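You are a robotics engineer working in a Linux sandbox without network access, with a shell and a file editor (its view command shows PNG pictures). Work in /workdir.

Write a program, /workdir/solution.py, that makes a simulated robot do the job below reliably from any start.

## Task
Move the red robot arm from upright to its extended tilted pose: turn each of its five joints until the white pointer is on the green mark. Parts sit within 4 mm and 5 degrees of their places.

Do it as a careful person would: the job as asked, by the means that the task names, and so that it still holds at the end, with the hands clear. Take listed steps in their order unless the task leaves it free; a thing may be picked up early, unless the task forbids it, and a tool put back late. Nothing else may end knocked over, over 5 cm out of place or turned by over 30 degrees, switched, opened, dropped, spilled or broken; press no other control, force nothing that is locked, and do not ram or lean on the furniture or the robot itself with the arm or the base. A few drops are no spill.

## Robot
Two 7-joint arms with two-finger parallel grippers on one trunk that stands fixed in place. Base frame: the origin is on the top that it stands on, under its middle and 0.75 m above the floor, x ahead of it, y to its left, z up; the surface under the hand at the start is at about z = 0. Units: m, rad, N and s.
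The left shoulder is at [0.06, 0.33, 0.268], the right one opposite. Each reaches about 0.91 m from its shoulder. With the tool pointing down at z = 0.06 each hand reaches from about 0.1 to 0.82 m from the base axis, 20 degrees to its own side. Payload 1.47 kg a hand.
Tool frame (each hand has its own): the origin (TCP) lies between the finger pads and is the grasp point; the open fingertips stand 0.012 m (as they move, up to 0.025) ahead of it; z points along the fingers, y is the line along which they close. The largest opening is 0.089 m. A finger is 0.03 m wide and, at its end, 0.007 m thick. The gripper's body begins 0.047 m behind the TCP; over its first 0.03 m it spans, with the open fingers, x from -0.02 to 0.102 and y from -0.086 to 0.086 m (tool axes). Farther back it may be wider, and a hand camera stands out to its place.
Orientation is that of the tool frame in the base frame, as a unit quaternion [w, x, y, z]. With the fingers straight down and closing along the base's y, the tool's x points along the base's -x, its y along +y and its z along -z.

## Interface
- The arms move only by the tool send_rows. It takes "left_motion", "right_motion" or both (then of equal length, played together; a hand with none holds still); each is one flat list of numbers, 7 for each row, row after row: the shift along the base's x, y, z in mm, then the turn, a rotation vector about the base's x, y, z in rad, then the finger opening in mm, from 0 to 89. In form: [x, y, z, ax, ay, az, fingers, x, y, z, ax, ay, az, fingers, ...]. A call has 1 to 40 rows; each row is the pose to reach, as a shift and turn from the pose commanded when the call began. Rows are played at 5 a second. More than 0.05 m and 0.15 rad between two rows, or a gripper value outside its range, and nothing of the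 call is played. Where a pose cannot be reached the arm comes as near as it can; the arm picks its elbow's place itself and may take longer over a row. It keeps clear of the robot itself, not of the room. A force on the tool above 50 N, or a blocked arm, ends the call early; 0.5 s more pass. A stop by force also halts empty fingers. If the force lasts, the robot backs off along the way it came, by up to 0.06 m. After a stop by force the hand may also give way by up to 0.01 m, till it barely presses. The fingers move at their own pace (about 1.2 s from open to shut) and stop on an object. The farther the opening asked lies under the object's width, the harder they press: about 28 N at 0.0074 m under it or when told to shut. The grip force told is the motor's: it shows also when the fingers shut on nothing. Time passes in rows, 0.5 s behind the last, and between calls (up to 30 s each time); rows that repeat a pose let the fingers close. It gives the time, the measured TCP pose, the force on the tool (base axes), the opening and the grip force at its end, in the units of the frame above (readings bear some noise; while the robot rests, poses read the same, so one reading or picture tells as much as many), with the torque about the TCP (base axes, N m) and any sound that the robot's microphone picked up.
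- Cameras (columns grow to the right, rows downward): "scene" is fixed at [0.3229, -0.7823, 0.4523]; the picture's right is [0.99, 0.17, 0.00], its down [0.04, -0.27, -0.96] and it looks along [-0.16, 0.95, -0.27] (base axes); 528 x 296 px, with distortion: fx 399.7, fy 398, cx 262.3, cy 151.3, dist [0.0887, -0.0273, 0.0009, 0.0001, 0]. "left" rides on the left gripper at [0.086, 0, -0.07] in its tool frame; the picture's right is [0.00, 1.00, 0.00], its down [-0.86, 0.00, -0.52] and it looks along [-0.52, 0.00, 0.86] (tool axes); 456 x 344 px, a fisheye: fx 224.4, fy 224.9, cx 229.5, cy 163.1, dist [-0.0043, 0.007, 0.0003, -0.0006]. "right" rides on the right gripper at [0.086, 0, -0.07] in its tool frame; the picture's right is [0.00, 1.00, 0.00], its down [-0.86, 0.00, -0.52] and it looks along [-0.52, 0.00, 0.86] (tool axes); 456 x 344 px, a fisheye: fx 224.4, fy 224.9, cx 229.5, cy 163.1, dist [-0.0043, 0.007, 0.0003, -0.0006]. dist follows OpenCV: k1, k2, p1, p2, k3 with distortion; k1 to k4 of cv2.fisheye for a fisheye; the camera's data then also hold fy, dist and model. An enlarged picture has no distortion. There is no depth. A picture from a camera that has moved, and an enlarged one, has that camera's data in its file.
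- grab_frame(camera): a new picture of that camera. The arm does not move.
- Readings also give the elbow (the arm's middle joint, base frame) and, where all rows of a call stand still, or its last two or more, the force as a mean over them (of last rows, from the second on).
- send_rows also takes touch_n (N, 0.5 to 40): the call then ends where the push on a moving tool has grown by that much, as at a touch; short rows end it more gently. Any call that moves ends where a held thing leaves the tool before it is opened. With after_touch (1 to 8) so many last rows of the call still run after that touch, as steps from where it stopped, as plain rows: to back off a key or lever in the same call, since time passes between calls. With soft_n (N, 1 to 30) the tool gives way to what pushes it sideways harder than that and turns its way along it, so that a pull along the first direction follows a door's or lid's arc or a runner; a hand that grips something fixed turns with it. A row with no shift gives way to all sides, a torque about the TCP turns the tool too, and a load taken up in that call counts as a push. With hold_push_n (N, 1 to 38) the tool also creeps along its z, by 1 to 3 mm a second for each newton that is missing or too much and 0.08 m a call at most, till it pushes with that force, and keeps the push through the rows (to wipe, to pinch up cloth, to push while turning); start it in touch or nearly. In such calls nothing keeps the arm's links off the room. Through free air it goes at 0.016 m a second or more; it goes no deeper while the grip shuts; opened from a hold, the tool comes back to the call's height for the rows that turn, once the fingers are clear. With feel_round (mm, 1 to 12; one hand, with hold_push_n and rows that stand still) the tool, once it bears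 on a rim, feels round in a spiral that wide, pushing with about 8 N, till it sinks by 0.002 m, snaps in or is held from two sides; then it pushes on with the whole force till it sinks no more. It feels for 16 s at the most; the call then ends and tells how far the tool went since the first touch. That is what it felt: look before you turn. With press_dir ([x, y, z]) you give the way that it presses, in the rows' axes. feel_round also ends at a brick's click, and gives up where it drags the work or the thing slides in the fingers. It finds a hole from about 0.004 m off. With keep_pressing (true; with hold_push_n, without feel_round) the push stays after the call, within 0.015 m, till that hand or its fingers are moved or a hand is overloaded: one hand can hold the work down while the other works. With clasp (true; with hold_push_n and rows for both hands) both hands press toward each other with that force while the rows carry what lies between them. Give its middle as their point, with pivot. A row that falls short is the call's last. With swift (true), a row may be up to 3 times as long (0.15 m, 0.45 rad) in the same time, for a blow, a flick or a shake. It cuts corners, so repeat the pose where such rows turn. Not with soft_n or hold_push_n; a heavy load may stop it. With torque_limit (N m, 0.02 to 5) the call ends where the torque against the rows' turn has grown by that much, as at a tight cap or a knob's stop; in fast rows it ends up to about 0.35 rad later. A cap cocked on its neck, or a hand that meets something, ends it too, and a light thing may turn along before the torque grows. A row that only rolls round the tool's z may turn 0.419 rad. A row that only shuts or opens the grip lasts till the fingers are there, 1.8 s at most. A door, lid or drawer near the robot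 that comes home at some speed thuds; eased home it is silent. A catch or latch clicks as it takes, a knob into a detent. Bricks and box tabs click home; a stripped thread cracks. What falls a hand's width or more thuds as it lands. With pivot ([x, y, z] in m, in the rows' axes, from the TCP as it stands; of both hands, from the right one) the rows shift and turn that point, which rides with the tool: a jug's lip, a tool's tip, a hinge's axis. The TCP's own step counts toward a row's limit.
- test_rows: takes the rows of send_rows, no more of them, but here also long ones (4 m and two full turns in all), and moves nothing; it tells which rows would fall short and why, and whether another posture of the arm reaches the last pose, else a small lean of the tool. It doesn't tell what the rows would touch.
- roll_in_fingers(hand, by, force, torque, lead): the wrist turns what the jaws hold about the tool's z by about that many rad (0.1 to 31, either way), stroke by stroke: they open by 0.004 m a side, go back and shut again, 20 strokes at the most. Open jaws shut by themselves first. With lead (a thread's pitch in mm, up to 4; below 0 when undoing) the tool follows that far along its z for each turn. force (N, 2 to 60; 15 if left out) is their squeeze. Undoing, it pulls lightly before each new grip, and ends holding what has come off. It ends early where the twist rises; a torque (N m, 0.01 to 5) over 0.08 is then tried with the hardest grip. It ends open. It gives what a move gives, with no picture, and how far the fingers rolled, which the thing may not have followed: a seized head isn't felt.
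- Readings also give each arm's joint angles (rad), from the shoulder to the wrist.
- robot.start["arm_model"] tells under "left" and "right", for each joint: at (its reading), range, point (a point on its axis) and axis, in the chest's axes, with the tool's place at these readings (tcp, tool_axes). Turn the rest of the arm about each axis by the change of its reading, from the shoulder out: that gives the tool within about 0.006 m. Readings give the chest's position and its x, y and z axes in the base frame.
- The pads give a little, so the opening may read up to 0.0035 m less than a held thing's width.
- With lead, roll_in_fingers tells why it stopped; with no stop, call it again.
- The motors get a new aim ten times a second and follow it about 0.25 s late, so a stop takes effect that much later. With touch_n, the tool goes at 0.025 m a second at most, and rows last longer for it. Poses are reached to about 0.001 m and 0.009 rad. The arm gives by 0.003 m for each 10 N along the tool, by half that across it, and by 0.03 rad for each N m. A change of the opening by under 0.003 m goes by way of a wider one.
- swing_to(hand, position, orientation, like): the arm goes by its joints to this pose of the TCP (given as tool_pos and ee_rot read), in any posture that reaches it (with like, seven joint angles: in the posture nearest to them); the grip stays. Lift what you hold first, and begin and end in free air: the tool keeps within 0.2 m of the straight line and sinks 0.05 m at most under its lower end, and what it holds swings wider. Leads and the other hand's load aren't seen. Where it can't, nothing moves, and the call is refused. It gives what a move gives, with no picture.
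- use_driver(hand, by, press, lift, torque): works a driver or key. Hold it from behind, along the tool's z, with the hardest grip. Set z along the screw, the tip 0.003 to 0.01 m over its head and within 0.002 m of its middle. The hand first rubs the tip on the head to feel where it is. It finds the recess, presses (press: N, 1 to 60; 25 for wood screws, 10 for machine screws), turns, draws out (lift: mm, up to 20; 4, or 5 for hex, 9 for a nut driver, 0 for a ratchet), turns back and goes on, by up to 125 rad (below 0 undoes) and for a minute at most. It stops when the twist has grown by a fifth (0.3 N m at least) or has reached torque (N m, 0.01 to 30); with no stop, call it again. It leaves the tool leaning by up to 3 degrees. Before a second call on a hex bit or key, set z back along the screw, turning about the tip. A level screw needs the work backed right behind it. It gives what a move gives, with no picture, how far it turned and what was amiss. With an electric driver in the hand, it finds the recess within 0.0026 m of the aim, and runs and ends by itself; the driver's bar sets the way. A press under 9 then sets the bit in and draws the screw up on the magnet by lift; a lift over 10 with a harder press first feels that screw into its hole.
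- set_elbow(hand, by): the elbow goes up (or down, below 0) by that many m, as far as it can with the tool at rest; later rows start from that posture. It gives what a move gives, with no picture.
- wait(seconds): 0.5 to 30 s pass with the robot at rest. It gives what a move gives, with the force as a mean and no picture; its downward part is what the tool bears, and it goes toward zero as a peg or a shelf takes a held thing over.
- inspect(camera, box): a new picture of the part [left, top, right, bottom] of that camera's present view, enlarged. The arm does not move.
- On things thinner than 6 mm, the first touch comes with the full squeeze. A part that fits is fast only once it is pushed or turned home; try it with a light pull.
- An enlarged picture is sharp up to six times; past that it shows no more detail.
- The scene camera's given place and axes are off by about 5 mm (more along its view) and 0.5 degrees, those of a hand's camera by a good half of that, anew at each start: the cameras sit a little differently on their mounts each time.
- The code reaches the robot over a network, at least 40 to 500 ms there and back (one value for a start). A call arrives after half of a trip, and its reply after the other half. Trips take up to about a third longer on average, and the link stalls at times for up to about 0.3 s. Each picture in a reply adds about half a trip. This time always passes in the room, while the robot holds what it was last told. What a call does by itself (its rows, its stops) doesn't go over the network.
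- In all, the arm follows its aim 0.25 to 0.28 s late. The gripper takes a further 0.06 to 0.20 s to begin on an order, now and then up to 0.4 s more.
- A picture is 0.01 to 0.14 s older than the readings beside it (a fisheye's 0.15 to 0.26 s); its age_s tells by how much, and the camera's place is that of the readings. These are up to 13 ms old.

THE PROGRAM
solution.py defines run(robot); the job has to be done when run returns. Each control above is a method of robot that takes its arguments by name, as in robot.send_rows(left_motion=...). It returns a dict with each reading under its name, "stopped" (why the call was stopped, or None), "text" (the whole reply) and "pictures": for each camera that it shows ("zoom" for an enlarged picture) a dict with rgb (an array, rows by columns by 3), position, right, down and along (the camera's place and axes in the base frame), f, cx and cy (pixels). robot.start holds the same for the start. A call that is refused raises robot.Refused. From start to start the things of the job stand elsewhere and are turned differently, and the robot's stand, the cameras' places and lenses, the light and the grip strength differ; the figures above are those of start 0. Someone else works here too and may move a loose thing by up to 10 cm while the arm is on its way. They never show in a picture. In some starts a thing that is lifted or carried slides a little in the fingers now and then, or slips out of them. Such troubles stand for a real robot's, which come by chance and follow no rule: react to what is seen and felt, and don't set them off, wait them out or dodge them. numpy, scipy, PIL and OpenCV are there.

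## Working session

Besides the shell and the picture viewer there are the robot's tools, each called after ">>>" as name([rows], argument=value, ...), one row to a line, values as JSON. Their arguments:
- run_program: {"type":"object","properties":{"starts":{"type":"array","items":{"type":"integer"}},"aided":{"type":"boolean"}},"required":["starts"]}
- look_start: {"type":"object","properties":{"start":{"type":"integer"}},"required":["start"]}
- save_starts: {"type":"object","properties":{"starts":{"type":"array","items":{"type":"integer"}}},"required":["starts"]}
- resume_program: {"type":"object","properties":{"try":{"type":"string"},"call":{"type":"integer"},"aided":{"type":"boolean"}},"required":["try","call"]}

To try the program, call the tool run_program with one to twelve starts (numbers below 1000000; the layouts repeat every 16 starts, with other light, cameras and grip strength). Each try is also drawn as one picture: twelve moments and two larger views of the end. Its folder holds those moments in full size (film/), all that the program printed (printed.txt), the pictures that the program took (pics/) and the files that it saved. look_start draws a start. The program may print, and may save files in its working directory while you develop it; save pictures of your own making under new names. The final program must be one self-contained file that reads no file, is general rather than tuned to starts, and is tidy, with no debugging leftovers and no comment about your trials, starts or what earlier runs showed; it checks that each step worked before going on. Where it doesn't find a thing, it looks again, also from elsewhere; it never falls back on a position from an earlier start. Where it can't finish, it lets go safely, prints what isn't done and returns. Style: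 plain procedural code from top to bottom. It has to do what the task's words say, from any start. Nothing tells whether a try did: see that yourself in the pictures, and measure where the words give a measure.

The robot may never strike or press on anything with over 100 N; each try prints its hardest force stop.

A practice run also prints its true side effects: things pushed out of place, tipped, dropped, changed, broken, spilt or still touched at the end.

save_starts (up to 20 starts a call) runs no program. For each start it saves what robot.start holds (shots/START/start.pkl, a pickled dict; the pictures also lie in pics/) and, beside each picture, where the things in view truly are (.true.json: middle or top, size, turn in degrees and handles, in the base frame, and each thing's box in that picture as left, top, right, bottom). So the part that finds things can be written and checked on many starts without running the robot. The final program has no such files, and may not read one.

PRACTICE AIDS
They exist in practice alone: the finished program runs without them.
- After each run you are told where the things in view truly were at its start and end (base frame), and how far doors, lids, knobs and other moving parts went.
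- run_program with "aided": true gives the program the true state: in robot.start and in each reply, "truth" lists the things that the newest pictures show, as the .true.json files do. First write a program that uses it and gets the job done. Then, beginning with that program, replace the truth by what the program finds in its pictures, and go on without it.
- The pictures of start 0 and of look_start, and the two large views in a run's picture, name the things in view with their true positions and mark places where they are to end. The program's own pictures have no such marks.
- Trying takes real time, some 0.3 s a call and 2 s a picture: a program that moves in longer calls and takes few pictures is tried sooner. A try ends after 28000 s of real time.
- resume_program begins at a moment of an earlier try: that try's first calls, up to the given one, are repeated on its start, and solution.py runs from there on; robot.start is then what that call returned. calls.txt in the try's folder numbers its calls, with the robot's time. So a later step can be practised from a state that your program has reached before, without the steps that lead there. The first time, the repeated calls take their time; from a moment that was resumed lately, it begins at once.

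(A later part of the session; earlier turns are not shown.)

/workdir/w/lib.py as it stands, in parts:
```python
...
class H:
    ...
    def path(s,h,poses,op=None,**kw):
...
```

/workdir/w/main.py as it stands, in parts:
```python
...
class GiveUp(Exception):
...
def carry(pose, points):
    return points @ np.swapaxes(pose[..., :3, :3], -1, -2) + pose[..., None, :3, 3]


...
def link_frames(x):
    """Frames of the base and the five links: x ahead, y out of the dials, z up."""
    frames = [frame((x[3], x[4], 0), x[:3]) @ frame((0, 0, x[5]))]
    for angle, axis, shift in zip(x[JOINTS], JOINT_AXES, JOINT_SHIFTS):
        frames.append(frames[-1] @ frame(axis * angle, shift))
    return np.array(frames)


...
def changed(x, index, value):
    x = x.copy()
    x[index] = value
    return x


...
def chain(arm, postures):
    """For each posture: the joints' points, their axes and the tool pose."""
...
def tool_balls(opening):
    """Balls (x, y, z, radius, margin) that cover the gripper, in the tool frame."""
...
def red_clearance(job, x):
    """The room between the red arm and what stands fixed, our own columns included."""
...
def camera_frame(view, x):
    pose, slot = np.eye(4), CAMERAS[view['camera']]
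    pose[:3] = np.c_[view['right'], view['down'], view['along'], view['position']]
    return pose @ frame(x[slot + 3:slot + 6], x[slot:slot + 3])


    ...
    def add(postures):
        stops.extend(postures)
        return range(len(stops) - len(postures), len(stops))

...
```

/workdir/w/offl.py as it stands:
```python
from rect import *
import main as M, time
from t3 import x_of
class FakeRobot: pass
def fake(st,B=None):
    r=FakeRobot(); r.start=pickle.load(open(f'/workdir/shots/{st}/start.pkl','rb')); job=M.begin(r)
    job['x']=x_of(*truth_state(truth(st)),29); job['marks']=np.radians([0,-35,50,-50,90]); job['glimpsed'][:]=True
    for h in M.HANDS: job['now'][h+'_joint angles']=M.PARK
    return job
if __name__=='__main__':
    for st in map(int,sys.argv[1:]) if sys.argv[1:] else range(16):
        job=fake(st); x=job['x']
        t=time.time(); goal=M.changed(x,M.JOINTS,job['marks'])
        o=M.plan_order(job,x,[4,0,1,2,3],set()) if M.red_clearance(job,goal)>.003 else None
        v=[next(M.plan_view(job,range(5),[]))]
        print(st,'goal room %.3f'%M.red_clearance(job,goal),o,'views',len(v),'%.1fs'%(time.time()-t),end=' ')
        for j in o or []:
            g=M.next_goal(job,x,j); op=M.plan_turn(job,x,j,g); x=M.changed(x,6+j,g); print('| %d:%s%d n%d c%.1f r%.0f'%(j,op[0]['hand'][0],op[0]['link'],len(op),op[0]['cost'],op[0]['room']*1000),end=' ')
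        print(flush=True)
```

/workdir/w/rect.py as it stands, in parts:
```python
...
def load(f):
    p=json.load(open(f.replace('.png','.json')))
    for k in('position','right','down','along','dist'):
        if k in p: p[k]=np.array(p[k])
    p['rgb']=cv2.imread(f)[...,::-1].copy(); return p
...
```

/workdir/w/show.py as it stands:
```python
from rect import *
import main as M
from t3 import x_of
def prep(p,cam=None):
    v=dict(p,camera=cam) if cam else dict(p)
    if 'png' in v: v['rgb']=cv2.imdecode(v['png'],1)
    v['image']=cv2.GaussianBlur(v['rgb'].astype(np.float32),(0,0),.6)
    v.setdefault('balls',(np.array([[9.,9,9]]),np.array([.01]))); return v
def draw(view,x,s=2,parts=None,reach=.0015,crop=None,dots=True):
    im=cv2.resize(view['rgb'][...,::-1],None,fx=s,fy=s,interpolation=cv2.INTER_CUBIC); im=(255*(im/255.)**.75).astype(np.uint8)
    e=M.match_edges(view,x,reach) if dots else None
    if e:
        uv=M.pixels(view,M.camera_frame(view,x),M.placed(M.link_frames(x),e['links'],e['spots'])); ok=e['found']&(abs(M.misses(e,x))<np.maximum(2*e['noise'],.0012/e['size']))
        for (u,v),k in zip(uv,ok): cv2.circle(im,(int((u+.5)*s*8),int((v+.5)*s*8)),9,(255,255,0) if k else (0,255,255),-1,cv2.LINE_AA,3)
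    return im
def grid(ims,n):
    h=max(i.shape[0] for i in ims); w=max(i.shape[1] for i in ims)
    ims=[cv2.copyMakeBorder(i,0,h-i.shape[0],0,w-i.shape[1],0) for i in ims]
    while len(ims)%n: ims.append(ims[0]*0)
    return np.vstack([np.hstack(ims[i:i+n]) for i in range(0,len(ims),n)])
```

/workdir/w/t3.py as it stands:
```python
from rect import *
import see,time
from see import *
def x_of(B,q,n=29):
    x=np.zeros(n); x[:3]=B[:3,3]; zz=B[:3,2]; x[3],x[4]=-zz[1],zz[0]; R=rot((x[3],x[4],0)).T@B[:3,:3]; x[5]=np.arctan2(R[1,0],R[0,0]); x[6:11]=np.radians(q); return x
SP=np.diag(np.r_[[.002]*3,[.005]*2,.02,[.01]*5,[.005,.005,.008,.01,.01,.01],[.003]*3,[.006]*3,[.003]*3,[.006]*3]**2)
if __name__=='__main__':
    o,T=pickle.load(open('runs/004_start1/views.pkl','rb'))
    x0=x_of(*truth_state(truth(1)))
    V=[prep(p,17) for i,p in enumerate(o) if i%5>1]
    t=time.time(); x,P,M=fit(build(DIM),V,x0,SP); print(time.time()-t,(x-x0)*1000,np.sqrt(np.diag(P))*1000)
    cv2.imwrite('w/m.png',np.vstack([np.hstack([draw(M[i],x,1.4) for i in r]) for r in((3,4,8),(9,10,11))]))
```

```bash
cd /workdir; time python w/offl.py 2>&1 | cut -c1-250; python - <<'E'
import sys; sys.path.insert(0,'w')
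from offl import *
np.set_printoptions(precision=1,suppress=True,linewidth=200)
for st in range(16):
    job=fake(st); x=job['x']; g=M.changed(x,M.JOINTS,np.radians([0,-35,50,-55,90]))
    F=M.link_frames(g)
    print(st,x[:3]*1000,np.degrees(x[3:6]),np.degrees(x[6:11]),'tip',M.carry(F[5],np.array([[.056,0,0]]))[0]*1000,'room %.3f'%M.red_clearance(job,g))
E
```

```text
0 goal room 0.100 [4, 4, 0, 1, 2, 3] views 1 6.5s | 4:r5 n28 c-0.8 r33 | 4:l5 n48 c-0.6 r26 | 0:r3 n92 c-1.0 r33 | 1:l2 n82 c-0.7 r17 | 2:l3 n36 c-0.5 r19 | 3:r5 n49 c-0.3 r24 
1 goal room 0.245 [4, 4, 0, 1, 2, 3] views 1 5.1s | 4:r5 n41 c-0.7 r27 | 4:l5 n38 c-0.5 r15 | 0:l3 n118 c-0.9 r22 | 1:l2 n132 c-0.6 r21 | 2:r3 n36 c-0.8 r33 | 3:l5 n12 c1.0 r33 
2 goal room 0.177 [4, 4, 0, 1, 2, 3] views 1 5.3s | 4:l5 n34 c-0.2 r6 | 4:l5 n64 c-0.6 r26 | 0:l3 n99 c-0.8 r33 | 1:l2 n184 c-0.9 r30 | 2:l3 n94 c-0.8 r33 | 3:l5 n37 c-0.7 r26 
3 goal room 0.195 [4, 4, 0, 1, 2, 3] views 1 4.5s | 4:r5 n26 c0.2 r16 | 4:l5 n79 c-0.7 r21 | 0:l3 n96 c-0.9 r33 | 1:l2 n108 c-0.9 r30 | 2:l3 n60 c-0.8 r33 | 3:l5 n40 c-0.6 r25 
4 goal room -0.023 None views 1 1.5s 
5 goal room 0.145 [4, 4, 0, 1, 2, 3] views 1 4.6s | 4:r5 n18 c-0.4 r33 | 4:l5 n51 c-0.6 r26 | 0:r3 n90 c-0.8 r32 | 1:l2 n126 c-0.9 r30 | 2:l3 n60 c-0.7 r33 | 3:r5 n36 c-0.4 r26 
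6 goal room 0.226 [4, 4, 0, 1, 2, 3] views 1 4.8s | 4:r5 n49 c-0.7 r33 | 4:l5 n36 c-0.8 r26 | 0:l3 n117 c-1.0 r33 | 1:r2 n170 c-0.9 r26 | 2:l3 n55 c-0.9 r27 | 3:l5 n13 c1.0 r33 
7 goal room 0.124 [4, 4, 0, 1, 2, 3] views 1 5.6s | 4:r5 n41 c-0.7 r33 | 4:l5 n65 c-0.6 r21 | 0:l3 n91 c-0.9 r33 | 1:l2 n130 c-0.8 r30 | 2:l3 n69 c-0.8 r33 | 3:l5 n38 c-0.5 r19 
8 goal room 0.170 [4, 4, 0, 1, 2, 3] views 1 5.2s | 4:r5 n44 c-0.7 r33 | 4:l5 n64 c-0.6 r26 | 0:r3 n112 c-0.9 r33 | 1:l2 n162 c-0.9 r30 | 2:l3 n83 c-0.8 r33 | 3:r5 n58 c-0.7 r21 
9 goal room 0.178 [4, 4, 0, 1, 2, 3] views 1 5.4s | 4:l5 n61 c-0.6 r33 | 4:l5 n73 c-0.6 r26 | 0:l3 n107 c-0.9 r33 | 1:l2 n162 c-1.0 r30 | 2:r3 n76 c-0.9 r33 | 3:r5 n38 c-0.8 r21 
10 goal room 0.085 [4, 4, 0, 1, 2, 3] views 1 4.7s | 4:r5 n50 c-0.8 r33 | 4:r5 n56 c-0.2 r20 | 0:l3 n105 c-0.9 r33 | 1:l2 n99 c-0.9 r29 | 2:l3 n52 c-0.7 r33 | 3:r5 n52 c-0.3 r21 
11 goal room 0.184 [4, 4, 0, 1, 2, 3] views 1 5.2s | 4:r5 n82 c-0.4 r9 | 4:l5 n82 c-0.7 r26 | 0:l3 n104 c-0.8 r33 | 1:r2 n149 c-1.0 r30 | 2:r3 n72 c-0.8 r33 | 3:l5 n45 c-0.8 r26 
12 goal room 0.007 [4, 4, 0, 3, 1, 2] views 1 6.9s | 4:r5 n73 c-0.8 r33 | 4:l5 n44 c-0.5 r24 | 0:l3 n90 c-0.8 r33 | 3:r5 n16 c0.6 r33 | 1:l2 n34 c-0.9 r26 | 2:l3 n7 c-0.0 r12 
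13 goal room 0.148 [4, 4, 0, 1, 2, 3] views 1 4.6s | 4:r5 n18 c0.0 r7 | 4:l5 n46 c-0.6 r26 | 0:l3 n103 c-0.7 r21 | 1:l2 n152 c-0.9 r30 | 2:l3 n68 c-0.7 r33 | 3:r5 n33 c-0.4 r25 
14 goal room 0.200 [4, 4, 0, 1, 2, 3] views 1 4.4s | 4:r5 n49 c-0.7 r33 | 4:r5 n50 c-0.5 r26 | 0:l3 n129 c-0.9 r33 | 1:r2 n96 c-0.9 r30 | 2:r3 n53 c-0.9 r26 | 3:r5 n32 c-0.2 r0 
15 goal room 0.056 [4, 4, 0, 1, 2, 3] views 1 5.2s | 4:r5 n36 c-0.7 r30 | 4:r5 n43 c-0.2 r20 | 0:l3 n89 c-0.9 r33 | 1:l2 n58 c-0.9 r30 | 2:l3 n29 c-0.5 r16 | 3:r5 n18 c-0.1 r14 
0 [203.  -25.   16.1] [  0.    0.  -87.1] [45.  -0.  -0.4 -0.1 -0. ] tip [ 216.5 -291.8  214.3] room 0.101
1 [240.   19.1  16. ] [  0.1  -0.  -14.4] [45.  -0.  -0.4 -0.1 -0. ] tip [498.6 -47.6 214.3] room 0.245
2 [253.1 104.   16. ] [ -0.1  -0.1 -94.4] [45.  -0.  -0.4 -0.1 -0. ] tip [ 232.2 -162.1  214.5] room 0.182
3 [213.   90.1  16. ] [ 0.1  0.  41.5] [45.  -0.  -0.4 -0.1 -0. ] tip [412.9 266.9 214.5] room 0.195
4 [228.   45.5  14.9] [  -0.    -1.5 -170.4] [45.7 -0.8 -0.4 -0.2 -0. ] tip [-40.6   1.2 206.1] room -0.022
5 [272.1   3.9  16. ] [ -0.1  -0.1 -94. ] [45.  -0.  -0.4 -0.1 -0. ] tip [ 253.1 -262.2  214.6] room 0.148
6 [221.8  23.6  14.6] [ 0.1 -1.5  8.7] [44.4 -0.6 -0.4 -0.2  0. ] tip [480.6  63.8 219.7] room 0.226
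7 [195.  138.   16.1] [   0.    -0.  -107.2] [45.  -0.  -0.4 -0.1 -0. ] tip [ 116.1 -117.2  214.3] room 0.118
8 [201.2  53.5  14.9] [  0.3  -2.4 -66.4] [45.2 -0.9 -0.4 -0.2 -0. ] tip [ 299.7 -192.4  216.1] room 0.170
9 [198.1  97.   16. ] [  0.   -0.1 -63.1] [45.  -0.  -0.4 -0.1 -0. ] tip [ 318.6 -141.2  214.4] room 0.178
10 [211.  -20.1  16.1] [   0.    -0.  -147.8] [45.  -0.  -0.4 -0.1 -0. ] tip [ -15.  -162.5  214.2] room 0.088
11 [193.3 -11.8  15. ] [ 0.5 -0.5 49.2] [45.  -0.2 -0.2 -0.1  0. ] tip [366.1 188.8 216.4] room 0.184
12 [163.4 -12.8  14.7] [   0.1   -3.9 -109.5] [45.  -0.5 -0.3 -0.2 -0. ] tip [  60.8 -265.   205.9] room 0.014
13 [307.1  21.   16. ] [  -0.    -0.1 -102.6] [45.  -0.  -0.4 -0.1 -0. ] tip [ 248.6 -239.5  214.3] room 0.151
14 [197.  -75.9  16.1] [  0.    0.  -37.2] [45.  -0.  -0.4 -0.1 -0. ] tip [ 409.8 -237.5  214.2] room 0.200
15 [217.1 -58.1  16. ] [  -0.1   -0.1 -149.7] [45.  -0.  -0.4 -0.1 -0. ] tip [ -13.8 -192.4  214.3] room 0.057
real	2m19.201s
user	2m15.319s
sys	0m8.671s
```

```bash
cd /workdir; ls shots/4 shots/4/pics; python - <<'E'
import cv2,glob,json,numpy as np
ims=[]
for st in (4,12):
    row=[]
    for c in('scene','left','right'):
        im=cv2.imread(glob.glob(f'shots/{st}/pics/*{c}.png')[0]); row.append(cv2.resize(im,(int(im.shape[1]*400/im.shape[0]),400),interpolation=cv2.INTER_CUBIC))
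    ims.append(np.hstack(row))
cv2.imwrite('w/o.png',np.vstack(ims))
t=json.load(open(glob.glob('shots/4/pics/*scene.true.json')[0]))
for o in (t if isinstance(t,list) else t.get('things',t)): print(str(o)[:330])
E
```

```text
shots/4:
pics
start.pkl

shots/4/pics:
000_left.json
000_left.png
000_left.true.json
000_right.json
000_right.png
000_right.true.json
000_scene.json
000_scene.png
000_scene.true.json
{'name': 'robot arm', 'centre': [0.227, 0.045, 0.05], 'size': [0.17, 0.15, 0.07], 'yaw': 10.0, 'tilt': 2, 'foot_top_z': [0.012, 0.087], 'box': [209, 209, 285, 254]}
{'name': 'forearm', 'centre': [0.208, -0.014, 0.268], 'handles': [[0.205, -0.018, 0.268]], 'moves': 'turns', 'axis': [-0.82, 0.57, -0.02], 'pivot': [0.22, 0.044, 0.27], 'now': -0.4, 'shut_open': [-30.0, 80.0], 'box': [235, 133, 252, 156]}
{'name': 'upper arm', 'centre': [0.221, 0.045, 0.209], 'handles': [[0.222, 0.045, 0.205]], 'moves': 'turns', 'axis': [-0.82, 0.57, -0.02], 'pivot': [0.225, 0.046, 0.14], 'now': -0.8, 'shut_open': [-70.0, 25.0], 'box': [241, 136, 260, 204]}
{'name': 'wrist', 'centre': [0.145, -0.066, 0.265], 'handles': [[0.138, -0.075, 0.264]], 'moves': 'turns', 'axis': [-0.82, 0.57, -0.02], 'pivot': [0.152, -0.055, 0.265], 'now': -0.2, 'shut_open': [-90.0, 60.0], 'box': [251, 131, 265, 146]}
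{'name': 'monitor', 'centre': [0.624, 0.027, 0.347], 'handles': [[0.612, 0.285, 0.321]], 'moves': 'turns', 'axis': [0.0, 0.0, 1.0], 'pivot': [0.68, 0.026, 0.354], 'now': 0.0, 'shut_open': [-12.0, 12.0], 'box': [55, 56, 103, 238]}
{'name': 'gripper', 'centre': [0.117, -0.105, 0.263], 'handles': [[0.116, -0.106, 0.263]], 'moves': 'turns', 'axis': [0.57, 0.82, 0.04], 'pivot': [0.127, -0.09, 0.264], 'now': -0.0, 'shut_open': [-30.0, 150.0], 'box': [255, 132, 268, 141]}
{'name': 'monitor power button', 'centre': [0.602, -0.203, 0.213], 'handles': [[0.601, -0.203, 0.213]], 'moves': 'slides', 'axis': [1.0, 0.0, 0.0], 'now': -0.0, 'shut_open': [0.0, 0.002]}
{'name': 'ctrl key', 'centre': [0.471, 0.171, 0.03], 'handles': [[0.47, 0.171, 0.035]], 'moves': 'slides', 'axis': [0.07, 0.0, -1.0], 'now': -0.0, 'shut_open': [0.0, 0.004], 'box': [165, 270, 175, 278]}
{'name': 'function key', 'centre': [0.471, 0.147, 0.03], 'handles': [[0.47, 0.147, 0.035]], 'moves': 'slides', 'axis': [0.07, 0.0, -1.0], 'now': -0.0, 'shut_open': [0.0, 0.004], 'box': [162, 265, 171, 272]}
{'name': 'shift key', 'centre': [0.49, 0.161, 0.032], 'handles': [[0.489, 0.161, 0.036]], 'moves': 'slides', 'axis': [0.07, 0.0, -1.0], 'now': -0.0, 'shut_open': [0.0, 0.004], 'box': [155, 267, 166, 280]}
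{'name': 'caps lock key', 'centre': [0.509, 0.166, 0.033], 'handles': [[0.508, 0.166, 0.037]], 'moves': 'slides', 'axis': [0.07, 0.0, -1.0], 'now': -0.0, 'shut_open': [0.0, 0.004], 'box': [147, 271, 157, 282]}
{'name': 'alt key', 'centre': [0.471, 0.123, 0.03], 'handles': [[0.47, 0.123, 0.035]], 'moves': 'slides', 'axis': [0.07, 0.0, -1.0], 'now': -0.0, 'shut_open': [0.0, 0.004], 'box': [161, 261, 168, 268]}
{'name': 'letter z key', 'centre': [0.49, 0.13, 0.032], 'handles': [[0.489, 0.13, 0.036]], 'moves': 'slides', 'axis': [0.07, 0.0, -1.0], 'now': -0.0, 'shut_open': [0.0, 0.004], 'box': [153, 263, 161, 270]}
{'name': 'tab key', 'centre': [0.528, 0.168, 0.035], 'handles': [[0.527, 0.168, 0.039]], 'moves': 'slides', 'axis': [0.07, 0.0, -1.0], 'now': -0.0, 'shut_open': [0.0, 0.004], 'box': [139, 274, 148, 283]}
{'name': 'letter a key', 'centre': [0.509, 0.14, 0.033], 'handles': [[0.508, 0.14, 0.037]], 'moves': 'slides', 'axis': [0.07, 0.0, -1.0], 'now': -0.0, 'shut_open': [0.0, 0.004], 'box': [145, 267, 154, 274]}
{'name': 'arm turret', 'centre': [0.21, 0.056, 0.119], 'handles': [[0.196, 0.065, 0.139]], 'moves': 'turns', 'axis': [-0.03, 0.0, 1.0], 'pivot': [0.226, 0.046, 0.085], 'now': 45.7, 'shut_open': [-100.0, 100.0], 'box': [232, 181, 269, 219]}
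```

View /workdir/w/o.png

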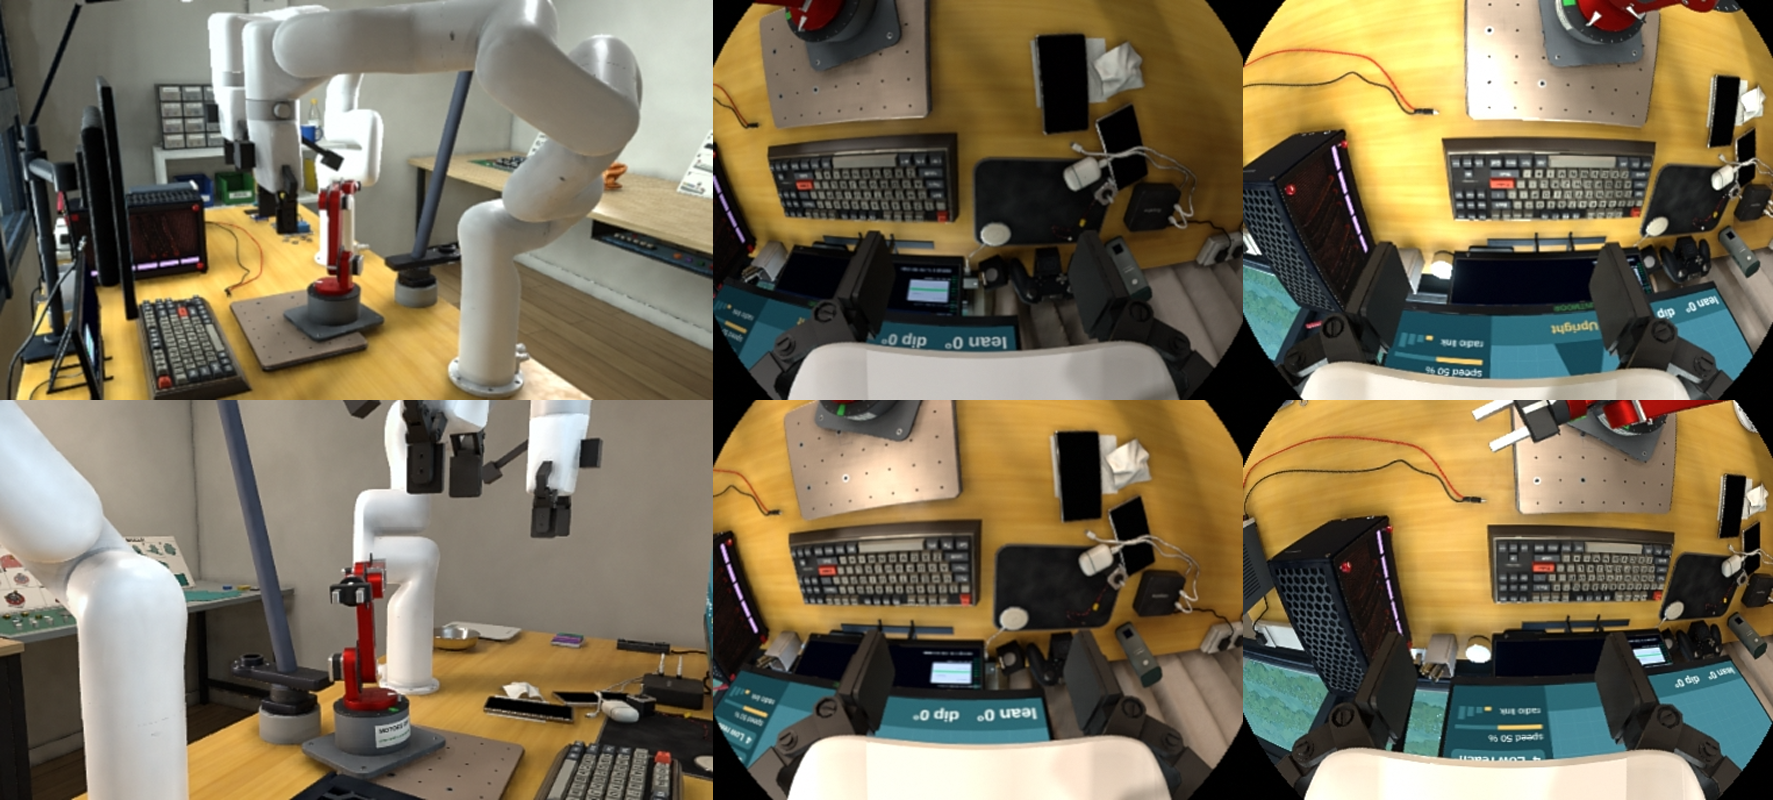

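```bash
cd /workdir; cat > w/t10.py <<'E'
from show import *
from offl import fake
job=fake(12); L=pickle.load(open('runs/009_start12/log.pkl','rb'))
for h in M.HANDS:
    for q1 in (.5,1.1,1.6,2.):
        p,a,t=M.chain(job['arms'][h],M.changed(M.PARK,0,q1)[None]); print(h,q1,'axis2',a[0,1].round(2),'housing',(p[0,1]+job['arms'][h]['inward']*.052*a[0,1]).round(3),'tool',t[0,:3,3].round(2),'elbow',p[0,3].round(2))
ims=[draw(prep(v),L[-1]['x'],1,dots=False) for v in L[-1]['views']]
f=cv2.imread('runs/009_start12/film/10_224s.png'); g=cv2.imread('runs/009_start12/film/11_255s.png'); print(f.shape,[i.shape for i in ims])
cv2.imwrite('w/o.png',grid([f,g]+ims[:1]+ims[-1:],2))
E
python w/t10.py; grep -n 'right' runs/009_start12/log.txt | tail -4 | cut -c1-180
```

```text
left 0.5 axis2 [0.48 0.88 0.  ] housing [0.035 0.284 0.268] tool [0.19 0.48 0.47] elbow [-0.15  0.47  0.43]
left 1.1 axis2 [0.89 0.45 0.  ] housing [0.014 0.306 0.268] tool [0.25 0.38 0.47] elbow [-0.03  0.56  0.43]
left 1.6 axis2 [ 1.   -0.03  0.  ] housing [0.008 0.331 0.268] tool [0.25 0.29 0.47] elbow [0.09 0.58 0.43]
left 2.0 axis2 [ 0.91 -0.42  0.  ] housing [0.013 0.352 0.268] tool [0.22 0.21 0.47] elbow [0.19 0.55 0.43]
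right 0.5 axis2 [-0.48  0.88  0.  ] housing [ 0.035 -0.284  0.268] tool [ 0.19 -0.48  0.47] elbow [-0.15 -0.47  0.43]
right 1.1 axis2 [-0.89  0.45  0.  ] housing [ 0.014 -0.307  0.268] tool [ 0.25 -0.38  0.47] elbow [-0.03 -0.56  0.43]
right 1.6 axis2 [-1.   -0.03  0.  ] housing [ 0.008 -0.332  0.268] tool [ 0.25 -0.29  0.47] elbow [ 0.09 -0.58  0.43]
right 2.0 axis2 [-0.91 -0.42  0.  ] housing [ 0.013 -0.352  0.268] tool [ 0.22 -0.21  0.47] elbow [ 0.19 -0.55  0.43]
(400, 640, 3) [(344, 456, 3), (456, 456, 3), (296, 528, 3), (296, 528, 3), (296, 528, 3), (344, 456, 3), (344, 456, 3)]
1:   #1 t4 send_rows right [0.2598, -0.3001, 0.4497] F[0.6, -0.9, 0.1] open 0.0887 q[ 1.  -0.9 -0.3  2.  -0.3  2.  -2.5] rows 13  
2:   #2 t10 swing_to right [0.25, -0.3841, 0.4696] F[-0.4, 0.6, 0.3] open 0.0887 q[ 1.  -1.1 -0.5  1.9 -0.3  2.1  2.1] like-miss 0.12  
```

View /workdir/w/o.png

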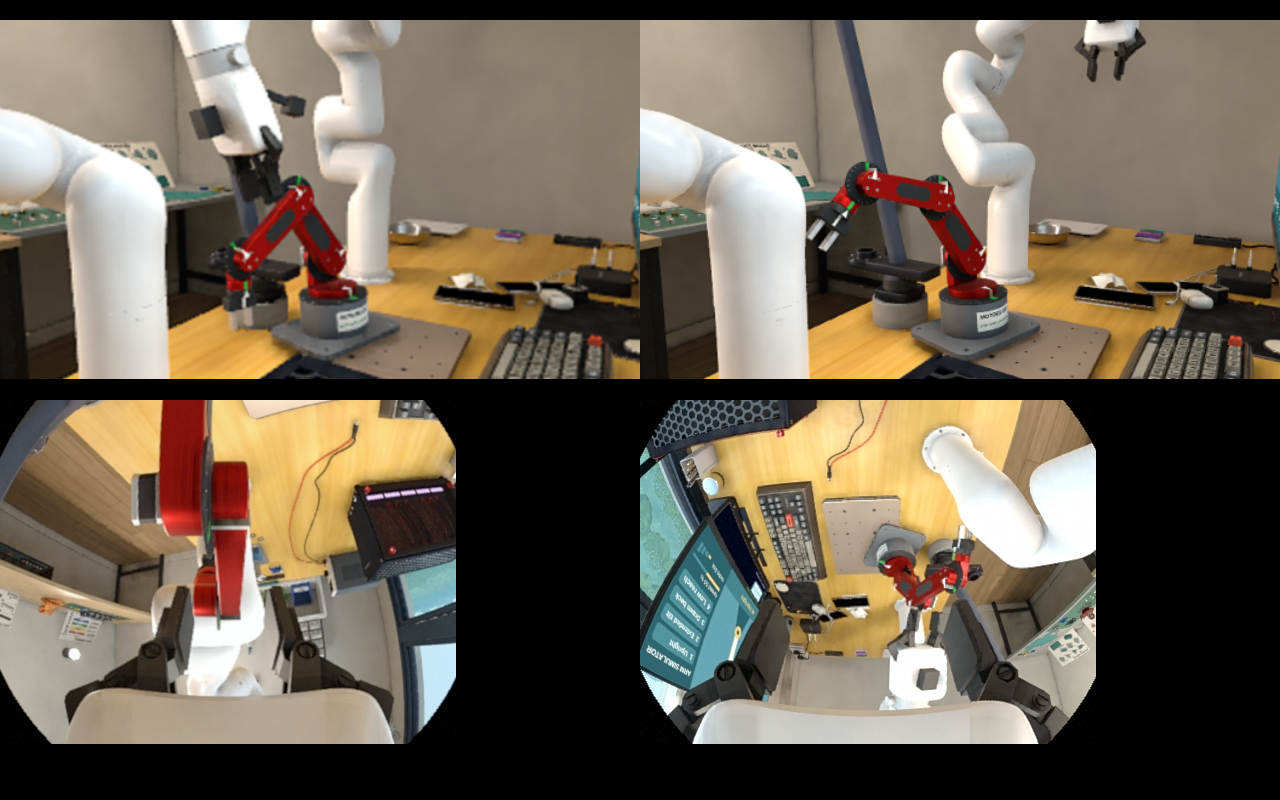

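```bash
cd /workdir; for s in 0 14; do echo start $s; grep -A9 '^TURN [0-4]' runs/009_start$s/log.txt | grep -E '^TURN|rows ([5-9]|[1-9][0-9]) ' | cut -c1-130; done; cat runs/009_start12/printed.txt | tail -5 | cut -c1-300; sed -n '137p' runs/009_start12/calls.txt | cut -c1-300
python - <<'E'
import sys; sys.path.insert(0,'w')
from offl import *
for st in range(16):
    job=fake(st); x=job['x']; F=M.link_frames(x)
    print(st,(M.carry(F[0],np.array([[a*.067,b*.057,0] for a in(-1,1) for b in(-1,1)]))*1000).round().astype(int).tolist())
E
```

```text
start 0
TURN 4 error 89.9
TURN 4 error 45.8
TURN 0 error -45.1
   #78 t118 send_rows left [0.2299, -0.0878, 0.2782] F[-0.1, 2.8, 0.0] open 0.0177 q[ 1.1 -0.1  0.1  2.   0.   1.2 -0.3] rows 12  
TURN 1 error -34.9
TURN 2 error 50.0
TURN 3 error -48.5
TURN 3 error -5.4
TURN 4 error -2.2
TURN 3 error -5.5
TURN 3 error -5.3
TURN 3 error -5.2
start 14
TURN 4 error 90.9
TURN 4 error 45.4
TURN 0 error -44.9
   #96 t123 send_rows right [0.2616, -0.0969, 0.2793] F[-3.5, 0.1, 1.0] open 0.0182 q[ 0.7 -0.6  0.1  2.4  0.1  1.3  1.4] rows 12 
TURN 1 error -34.9
TURN 2 error 50.0
TURN 3 error -88.4
   #152 t188 send_rows right [0.4052, -0.2296, 0.2463] F[0.1, -2.1, 0.8] open 0.0199 q[ 1.  -0.3 -0.8  2.2  0.   1.4  0.9] rows 12
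TURN 3 error -13.3
ORDER None 0.2s
Stopped: there is no room to turn the remaining joints
Not done: the wrist is 5 degrees off its mark.
cpu 39 wall 206
['LOOK True b [164.3 -12.8  15.7] tilt [ 0.  -4.1] yaw 250.5 q [  0.8 -33.4  49.1 -59.8  91.8] marks [  0.  -34.5  50.  -54.5  90.5] [2 2 2 2 2] sd [0.9 0.3 0.2 0.4 1.5]']
137 236.6 s send_rows
0 [[143, 39, 16], [257, 45, 16], [149, -95, 16], [263, -89, 16]]
1 [[161, -19, 16], [189, 91, 16], [291, -53, 16], [319, 58, 16]]
2 [[201, 175, 16], [315, 166, 16], [191, 42, 16], [305, 33, 16]]
3 [[201, 3, 16], [125, 88, 16], [301, 92, 16], [225, 177, 16]]
4 [[285, 113, 16], [304, 0, 17], [153, 91, 13], [171, -22, 13]]
5 [[220, 75, 16], [334, 67, 16], [210, -59, 16], [324, -67, 16]]
6 [[164, -43, 13], [147, 70, 13], [297, -23, 16], [279, 90, 16]]
7 [[160, 219, 16], [269, 185, 16], [121, 91, 16], [230, 57, 16]]
8 [[122, 92, 12], [227, 138, 17], [176, -31, 13], [280, 15, 18]]
9 [[117, 131, 16], [219, 183, 16], [178, 11, 16], [279, 63, 16]]
10 [[237, 64, 16], [298, -33, 16], [124, -8, 16], [185, -104, 16]]
11 [[193, -100, 14], [106, -25, 14], [280, 2, 16], [194, 76, 16]]
12 [[132, 69, 13], [239, 31, 20], [87, -57, 9], [195, -95, 17]]
13 [[266, 99, 16], [377, 74, 16], [237, -32, 16], [348, -57, 16]]
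14 [[109, -81, 16], [178, 10, 16], [216, -162, 16], [285, -71, 16]]
15 [[246, 25, 16], [304, -74, 16], [130, -43, 16], [188, -141, 16]]
```

```bash
cd /workdir; for s in 0 14; do echo start $s; grep -E '^TURN |rows ([5-9]|[1-9][0-9]) ' runs/009_start$s/log.txt | cut -c1-130 | tail -n +7 | head -12; done; grep -E '^(LOOK|TURN|  TRUE)' runs/009_start0/log.txt | tail -22 | cut -c1-150 | sed 's/b \[.*yaw//'
```

```text
start 0
TURN 0 error -45.1
   #78 t118 send_rows left [0.2299, -0.0878, 0.2782] F[-0.1, 2.8, 0.0] open 0.0177 q[ 1.1 -0.1  0.1  2.   0.   1.2 -0.3] rows 12  
TURN 1 error -34.9
   #97 t145 send_rows left [0.1938, -0.1062, 0.2547] F[0.7, 3.6, 3.2] open 0.0446 q[ 1.2  0.5  0.1  1.3 -0.1  2.  -1.7] rows 9  
TURN 2 error 50.0
   #117 t171 send_rows left [0.233, -0.1563, 0.2691] F[-0.6, 3.3, -7.1] open 0.0182 q[ 1.2 -0.1 -0.   2.2  0.2  0.6 -0.5] rows 13 
TURN 3 error -48.5
   #137 t200 send_rows right [0.2175, -0.2789, 0.2348] F[-0.4, 0.4, 0.2] open 0.02 q[ 0.8 -1.8 -0.9  2.9 -0.4  1.6  2.1] rows 13  
TURN 3 error -5.4
TURN 4 error -2.2
TURN 3 error -5.5
TURN 3 error -5.3
start 14
TURN 0 error -44.9
   #96 t123 send_rows right [0.2616, -0.0969, 0.2793] F[-3.5, 0.1, 1.0] open 0.0182 q[ 0.7 -0.6  0.1  2.4  0.1  1.3  1.4] rows 12 
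TURN 1 error -34.9
   #115 t146 send_rows right [0.2516, -0.1361, 0.2543] F[-3.6, 0.7, 3.2] open 0.0445 q[ 1.  -0.6 -0.6  2.5  0.3  1.4 -0.5] rows 9 
TURN 2 error 50.0
   #134 t169 send_rows right [0.3175, -0.1371, 0.2704] F[-2.9, 2.0, -7.2] open 0.018 q[ 0.6 -0.6  0.2  2.5 -0.2  1.2  1.5] rows 13
TURN 3 error -88.4
   #152 t188 send_rows right [0.4052, -0.2296, 0.2463] F[0.1, -2.1, 0.8] open 0.0199 q[ 1.  -0.3 -0.8  2.2  0.   1.4  0.9] rows 12
TURN 3 error -13.3
  TRUE  0.0 q [-0.1 -1
TURNED 4 False [ 0.   1.4  1.6 -5.5 -2.2]
TURN 3 error -5.5
LOOK False  273.3 q [ -0.  -35.9  47.9 -50.5  91.7] marks [  0.  -34.5  49.5 -56.   89.5] [2 2 2 2 2] sd [1.
  TRUE  0.0 q [-0.1 -1
LOOK None  273.5 q [ -0.3 -35.9  48.  -50.7  91.5] marks [  0.  -34.5  49.5 -56.   89.5] [2 2 2 2 2] sd [0.7
  TRUE  0.2 q [-0.4 -1
TURNED 3 False [ 0.3  1.4  1.5 -5.3 -2. ]
TURN 3 error -5.3
LOOK False  273.5 q [ -0.3 -35.9  48.  -50.7  91.5] marks [  0.  -34.5  49.5 -56.   89.5] [2 2 2 2 2] sd [1.
  TRUE  0.2 q [-0.4 -1
LOOK None  273.5 q [ -0.2 -36.1  48.1 -50.8  91.4] marks [  0.  -34.5  49.5 -56.   89.5] [2 2 2 2 2] sd [0.7
  TRUE  0.2 q [-0.3 -1
TURNED 3 False [ 0.2  1.6  1.4 -5.2 -1.9]
TURN 3 error -5.2
LOOK True  273.2 q [  0.1 -35.4  47.6 -50.5  91.4] marks [  0.  -34.5  49.5 -56.   89.5] [2 2 2 2 2] sd [0.4
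  TRUE  -0.1 q [-0.  -
LOOK True  273.1 q [  0.6 -35.2  47.5 -56.7  91.2] marks [  0.  -34.5  49.5 -56.   89.5] [2 2 2 2 2] sd [0.4
  TRUE  -0.1 q [ 0.2 -0.2 
TURNED 3 True [-0.6  0.7  2.   0.7 -1.7]
LOOK True  273.2 q [  0.5 -35.   47.3 -56.8  91.2] marks [  0.  -34.5  49.5 -56.   89.5] [2 2 2 2 2] sd [0.3
  TRUE  -0.0 q [ 0.1  0.  
```

```bash
cd /workdir; python - <<'E'
import sys; sys.path.insert(0,'w')
from offl import *
job=fake(12); x=job['x']; x[:3]=[.1634,-.0127,.015]; x[3:6]=np.radians([.1,-3.9,-109.6])
for q in ([.9,-33.3,49.2,-60.6,91.3],[.9,-33.3,49.2,-52,91.3],[.9,-33.3,40,-52,91.3],[.9,-33.3,30,-52,91.3]):
    F=M.link_frames(M.changed(x,M.JOINTS,np.radians(q)))
    P=M.carry(F[5],np.array([[.056,a*.016,b*.006] for a in(-1,1) for b in(-1,1)]))
    print(q,(P*1000).round().tolist(),(np.hypot(P[:,0]-.06,P[:,1]+.33)*1000).round())
E
cat runs/009_start12/calls.txt | sed -n '135,140p' | cut -c1-200; ls runs/009_start12/pics | head -30
```

```text
[0.9, -33.3, 49.2, -60.6, 91.3] [[58.0, -266.0, 216.0], [69.0, -270.0, 216.0], [66.0, -245.0, 193.0], [77.0, -248.0, 194.0]] [64. 61. 86. 83.]
[0.9, -33.3, 49.2, -52, 91.3] [[54.0, -274.0, 228.0], [66.0, -277.0, 229.0], [62.0, -256.0, 203.0], [73.0, -259.0, 203.0]] [57. 53. 74. 72.]
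[0.9, -33.3, 40, -52, 91.3] [[58.0, -269.0, 196.0], [70.0, -273.0, 196.0], [66.0, -247.0, 174.0], [78.0, -251.0, 174.0]] [61. 58. 83. 81.]
[0.9, -33.3, 30, -52, 91.3] [[64.0, -259.0, 162.0], [75.0, -262.0, 162.0], [73.0, -234.0, 144.0], [84.0, -237.0, 145.0]] [71. 69. 97. 96.]
135 230.9 s send_rows
136 232.8 s send_rows
137 236.6 s send_rows
138 239.1 s send_rows
139 242.5 s send_rows
140 243.9 s wait
000_left.json
000_left.png
000_right.json
000_right.png
000_scene.json
000_scene.png
008_scene.json
008_scene.png
009_left.json
009_left.png
010_right.json
010_right.png
015_zoom.json
015_zoom.png
016_zoom.json
016_zoom.png
017_zoom.json
017_zoom.png
018_zoom.json
018_zoom.png
022_zoom.json
022_zoom.png
024_zoom.json
024_zoom.png
025_zoom.json
025_zoom.png
026_zoom.json
026_zoom.png
030_zoom.json
030_zoom.png
```

```bash
cd /workdir; cat > w/t11.py <<'E'
from show import *
L=pickle.load(open('runs/009_start0/log.pkl','rb'))
ims=[]; seen=set()
for f in L:
    v=f['views'][0]
    if v.get('model')!='fisheye' or v['camera']=='scene': continue
    c,r=v['balls']; h=0 if v['camera']=='left' else len(r)//2; op=round(np.linalg.norm(c[h+16]-c[h+16+(len(r)//2-21)//2])-.008,2)
    if op in seen: continue
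    seen.add(op); v=prep(v); im=draw(v,f['x'],1.4,dots=False)
    cam=M.camera_frame(v,f['x']); tool=M.camera_frame(v,f['x']*0)@np.linalg.inv(np.array([[0,-.8556,-.5177,.086],[1,0,0,0],[0,-.5177,.8556,-.07],[0,0,0,1]]))
    b=M.tool_balls(op); C=M.carry(tool,b[:,:3]); R=b[:,3]+float(sys.argv[1])
    vv,uu=np.mgrid[0:344:1/1.4,0:456:1/1.4]; a=(uu-v['cx'])/v['f']; bb=(vv-v['cy'])/v['f']; t=np.hypot(a,bb)+1e-9
    d=np.stack([a/t*np.sin(t),bb/t*np.sin(t),np.cos(t)],-1)@cam[:3,:3].T; Cc=C-cam[:3,3]; ap=np.linalg.norm(Cc,axis=1); al=d@Cc.T
    m=((ap**2-al**2<R**2)&(al>0)&(ap>R+.005)).any(-1).astype(np.uint8)
    cv2.drawContours(im,cv2.findContours(m,cv2.RETR_LIST,cv2.CHAIN_APPROX_NONE)[0],-1,(0,255,0),1); ims.append(im); print(op)
cv2.imwrite('w/o.png',grid(ims,3))
E
sed -i '1a import sys' w/t11.py; python w/t11.py .003; grep -E '^  TRUE' runs/009_start0/log.txt | sed 's/|.*//; s/.*q//' | tr '\n' ' '
```

```text
0.07
0.05
0.04
 [45.  -0.  -0.4 -0.1 -0. ]   [45.  -0.  -0.4 -0.1 -0. ]   [45.  -0.  -0.4 -0.1 -0. ]   [45.  -0.  -0.4 -0.1 -0. ]   [45.  -0.  -0.4 -0.1 -0. ]   [45.1  0.  -0.  -0.4 45. ]   [45.1  0.  -0.  -0.4 45. ]   [45.2  0.1 -0.2  0.  90.8]   [45.2  0.1 -0.2  0.  90.8]   [ 0.3  0.1 -0.3 -0.1 90.8]   [ 0.3  0.1 -0.3 -0.1 90.8]   [  0.3 -35.2  -0.4  -0.3  90.8]   [  0.3 -35.2  -0.4  -0.3  90.8]   [  0.1 -34.9  47.8  -0.5  90.8]   [  0.1 -34.9  47.8  -0.5  90.8]   [  0.1 -34.9  47.7 -49.9  91.2]   [  0.1 -34.9  47.7 -49.9  91.2]   [  0.1 -34.9  47.7 -49.9  91.2]   [  0.1 -34.9  47.7 -49.9  91.2]   [  0.1 -34.9  47.7 -49.9  91.2]   [  0.1 -34.9  47.7 -49.9  91.2]   [  0.1 -34.9  47.7 -49.9  91.2]   [  0.1 -34.9  47.7 -49.9  91.2]   [  0.1 -34.9  47.7 -49.9  91.2]   [  0.1 -34.9  47.7 -49.9  91.2]   [  0.1 -34.9  47.7 -49.9  91.2]   [  0.1 -34.9  47.7 -49.9  91.2]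   [  0.1 -34.9  47.7 -49.9  91.2]   [  0.4 -35.   47.6 -56.7  90.8]   [  0.4 -35.   47.6 -56.7  90.8]  
```

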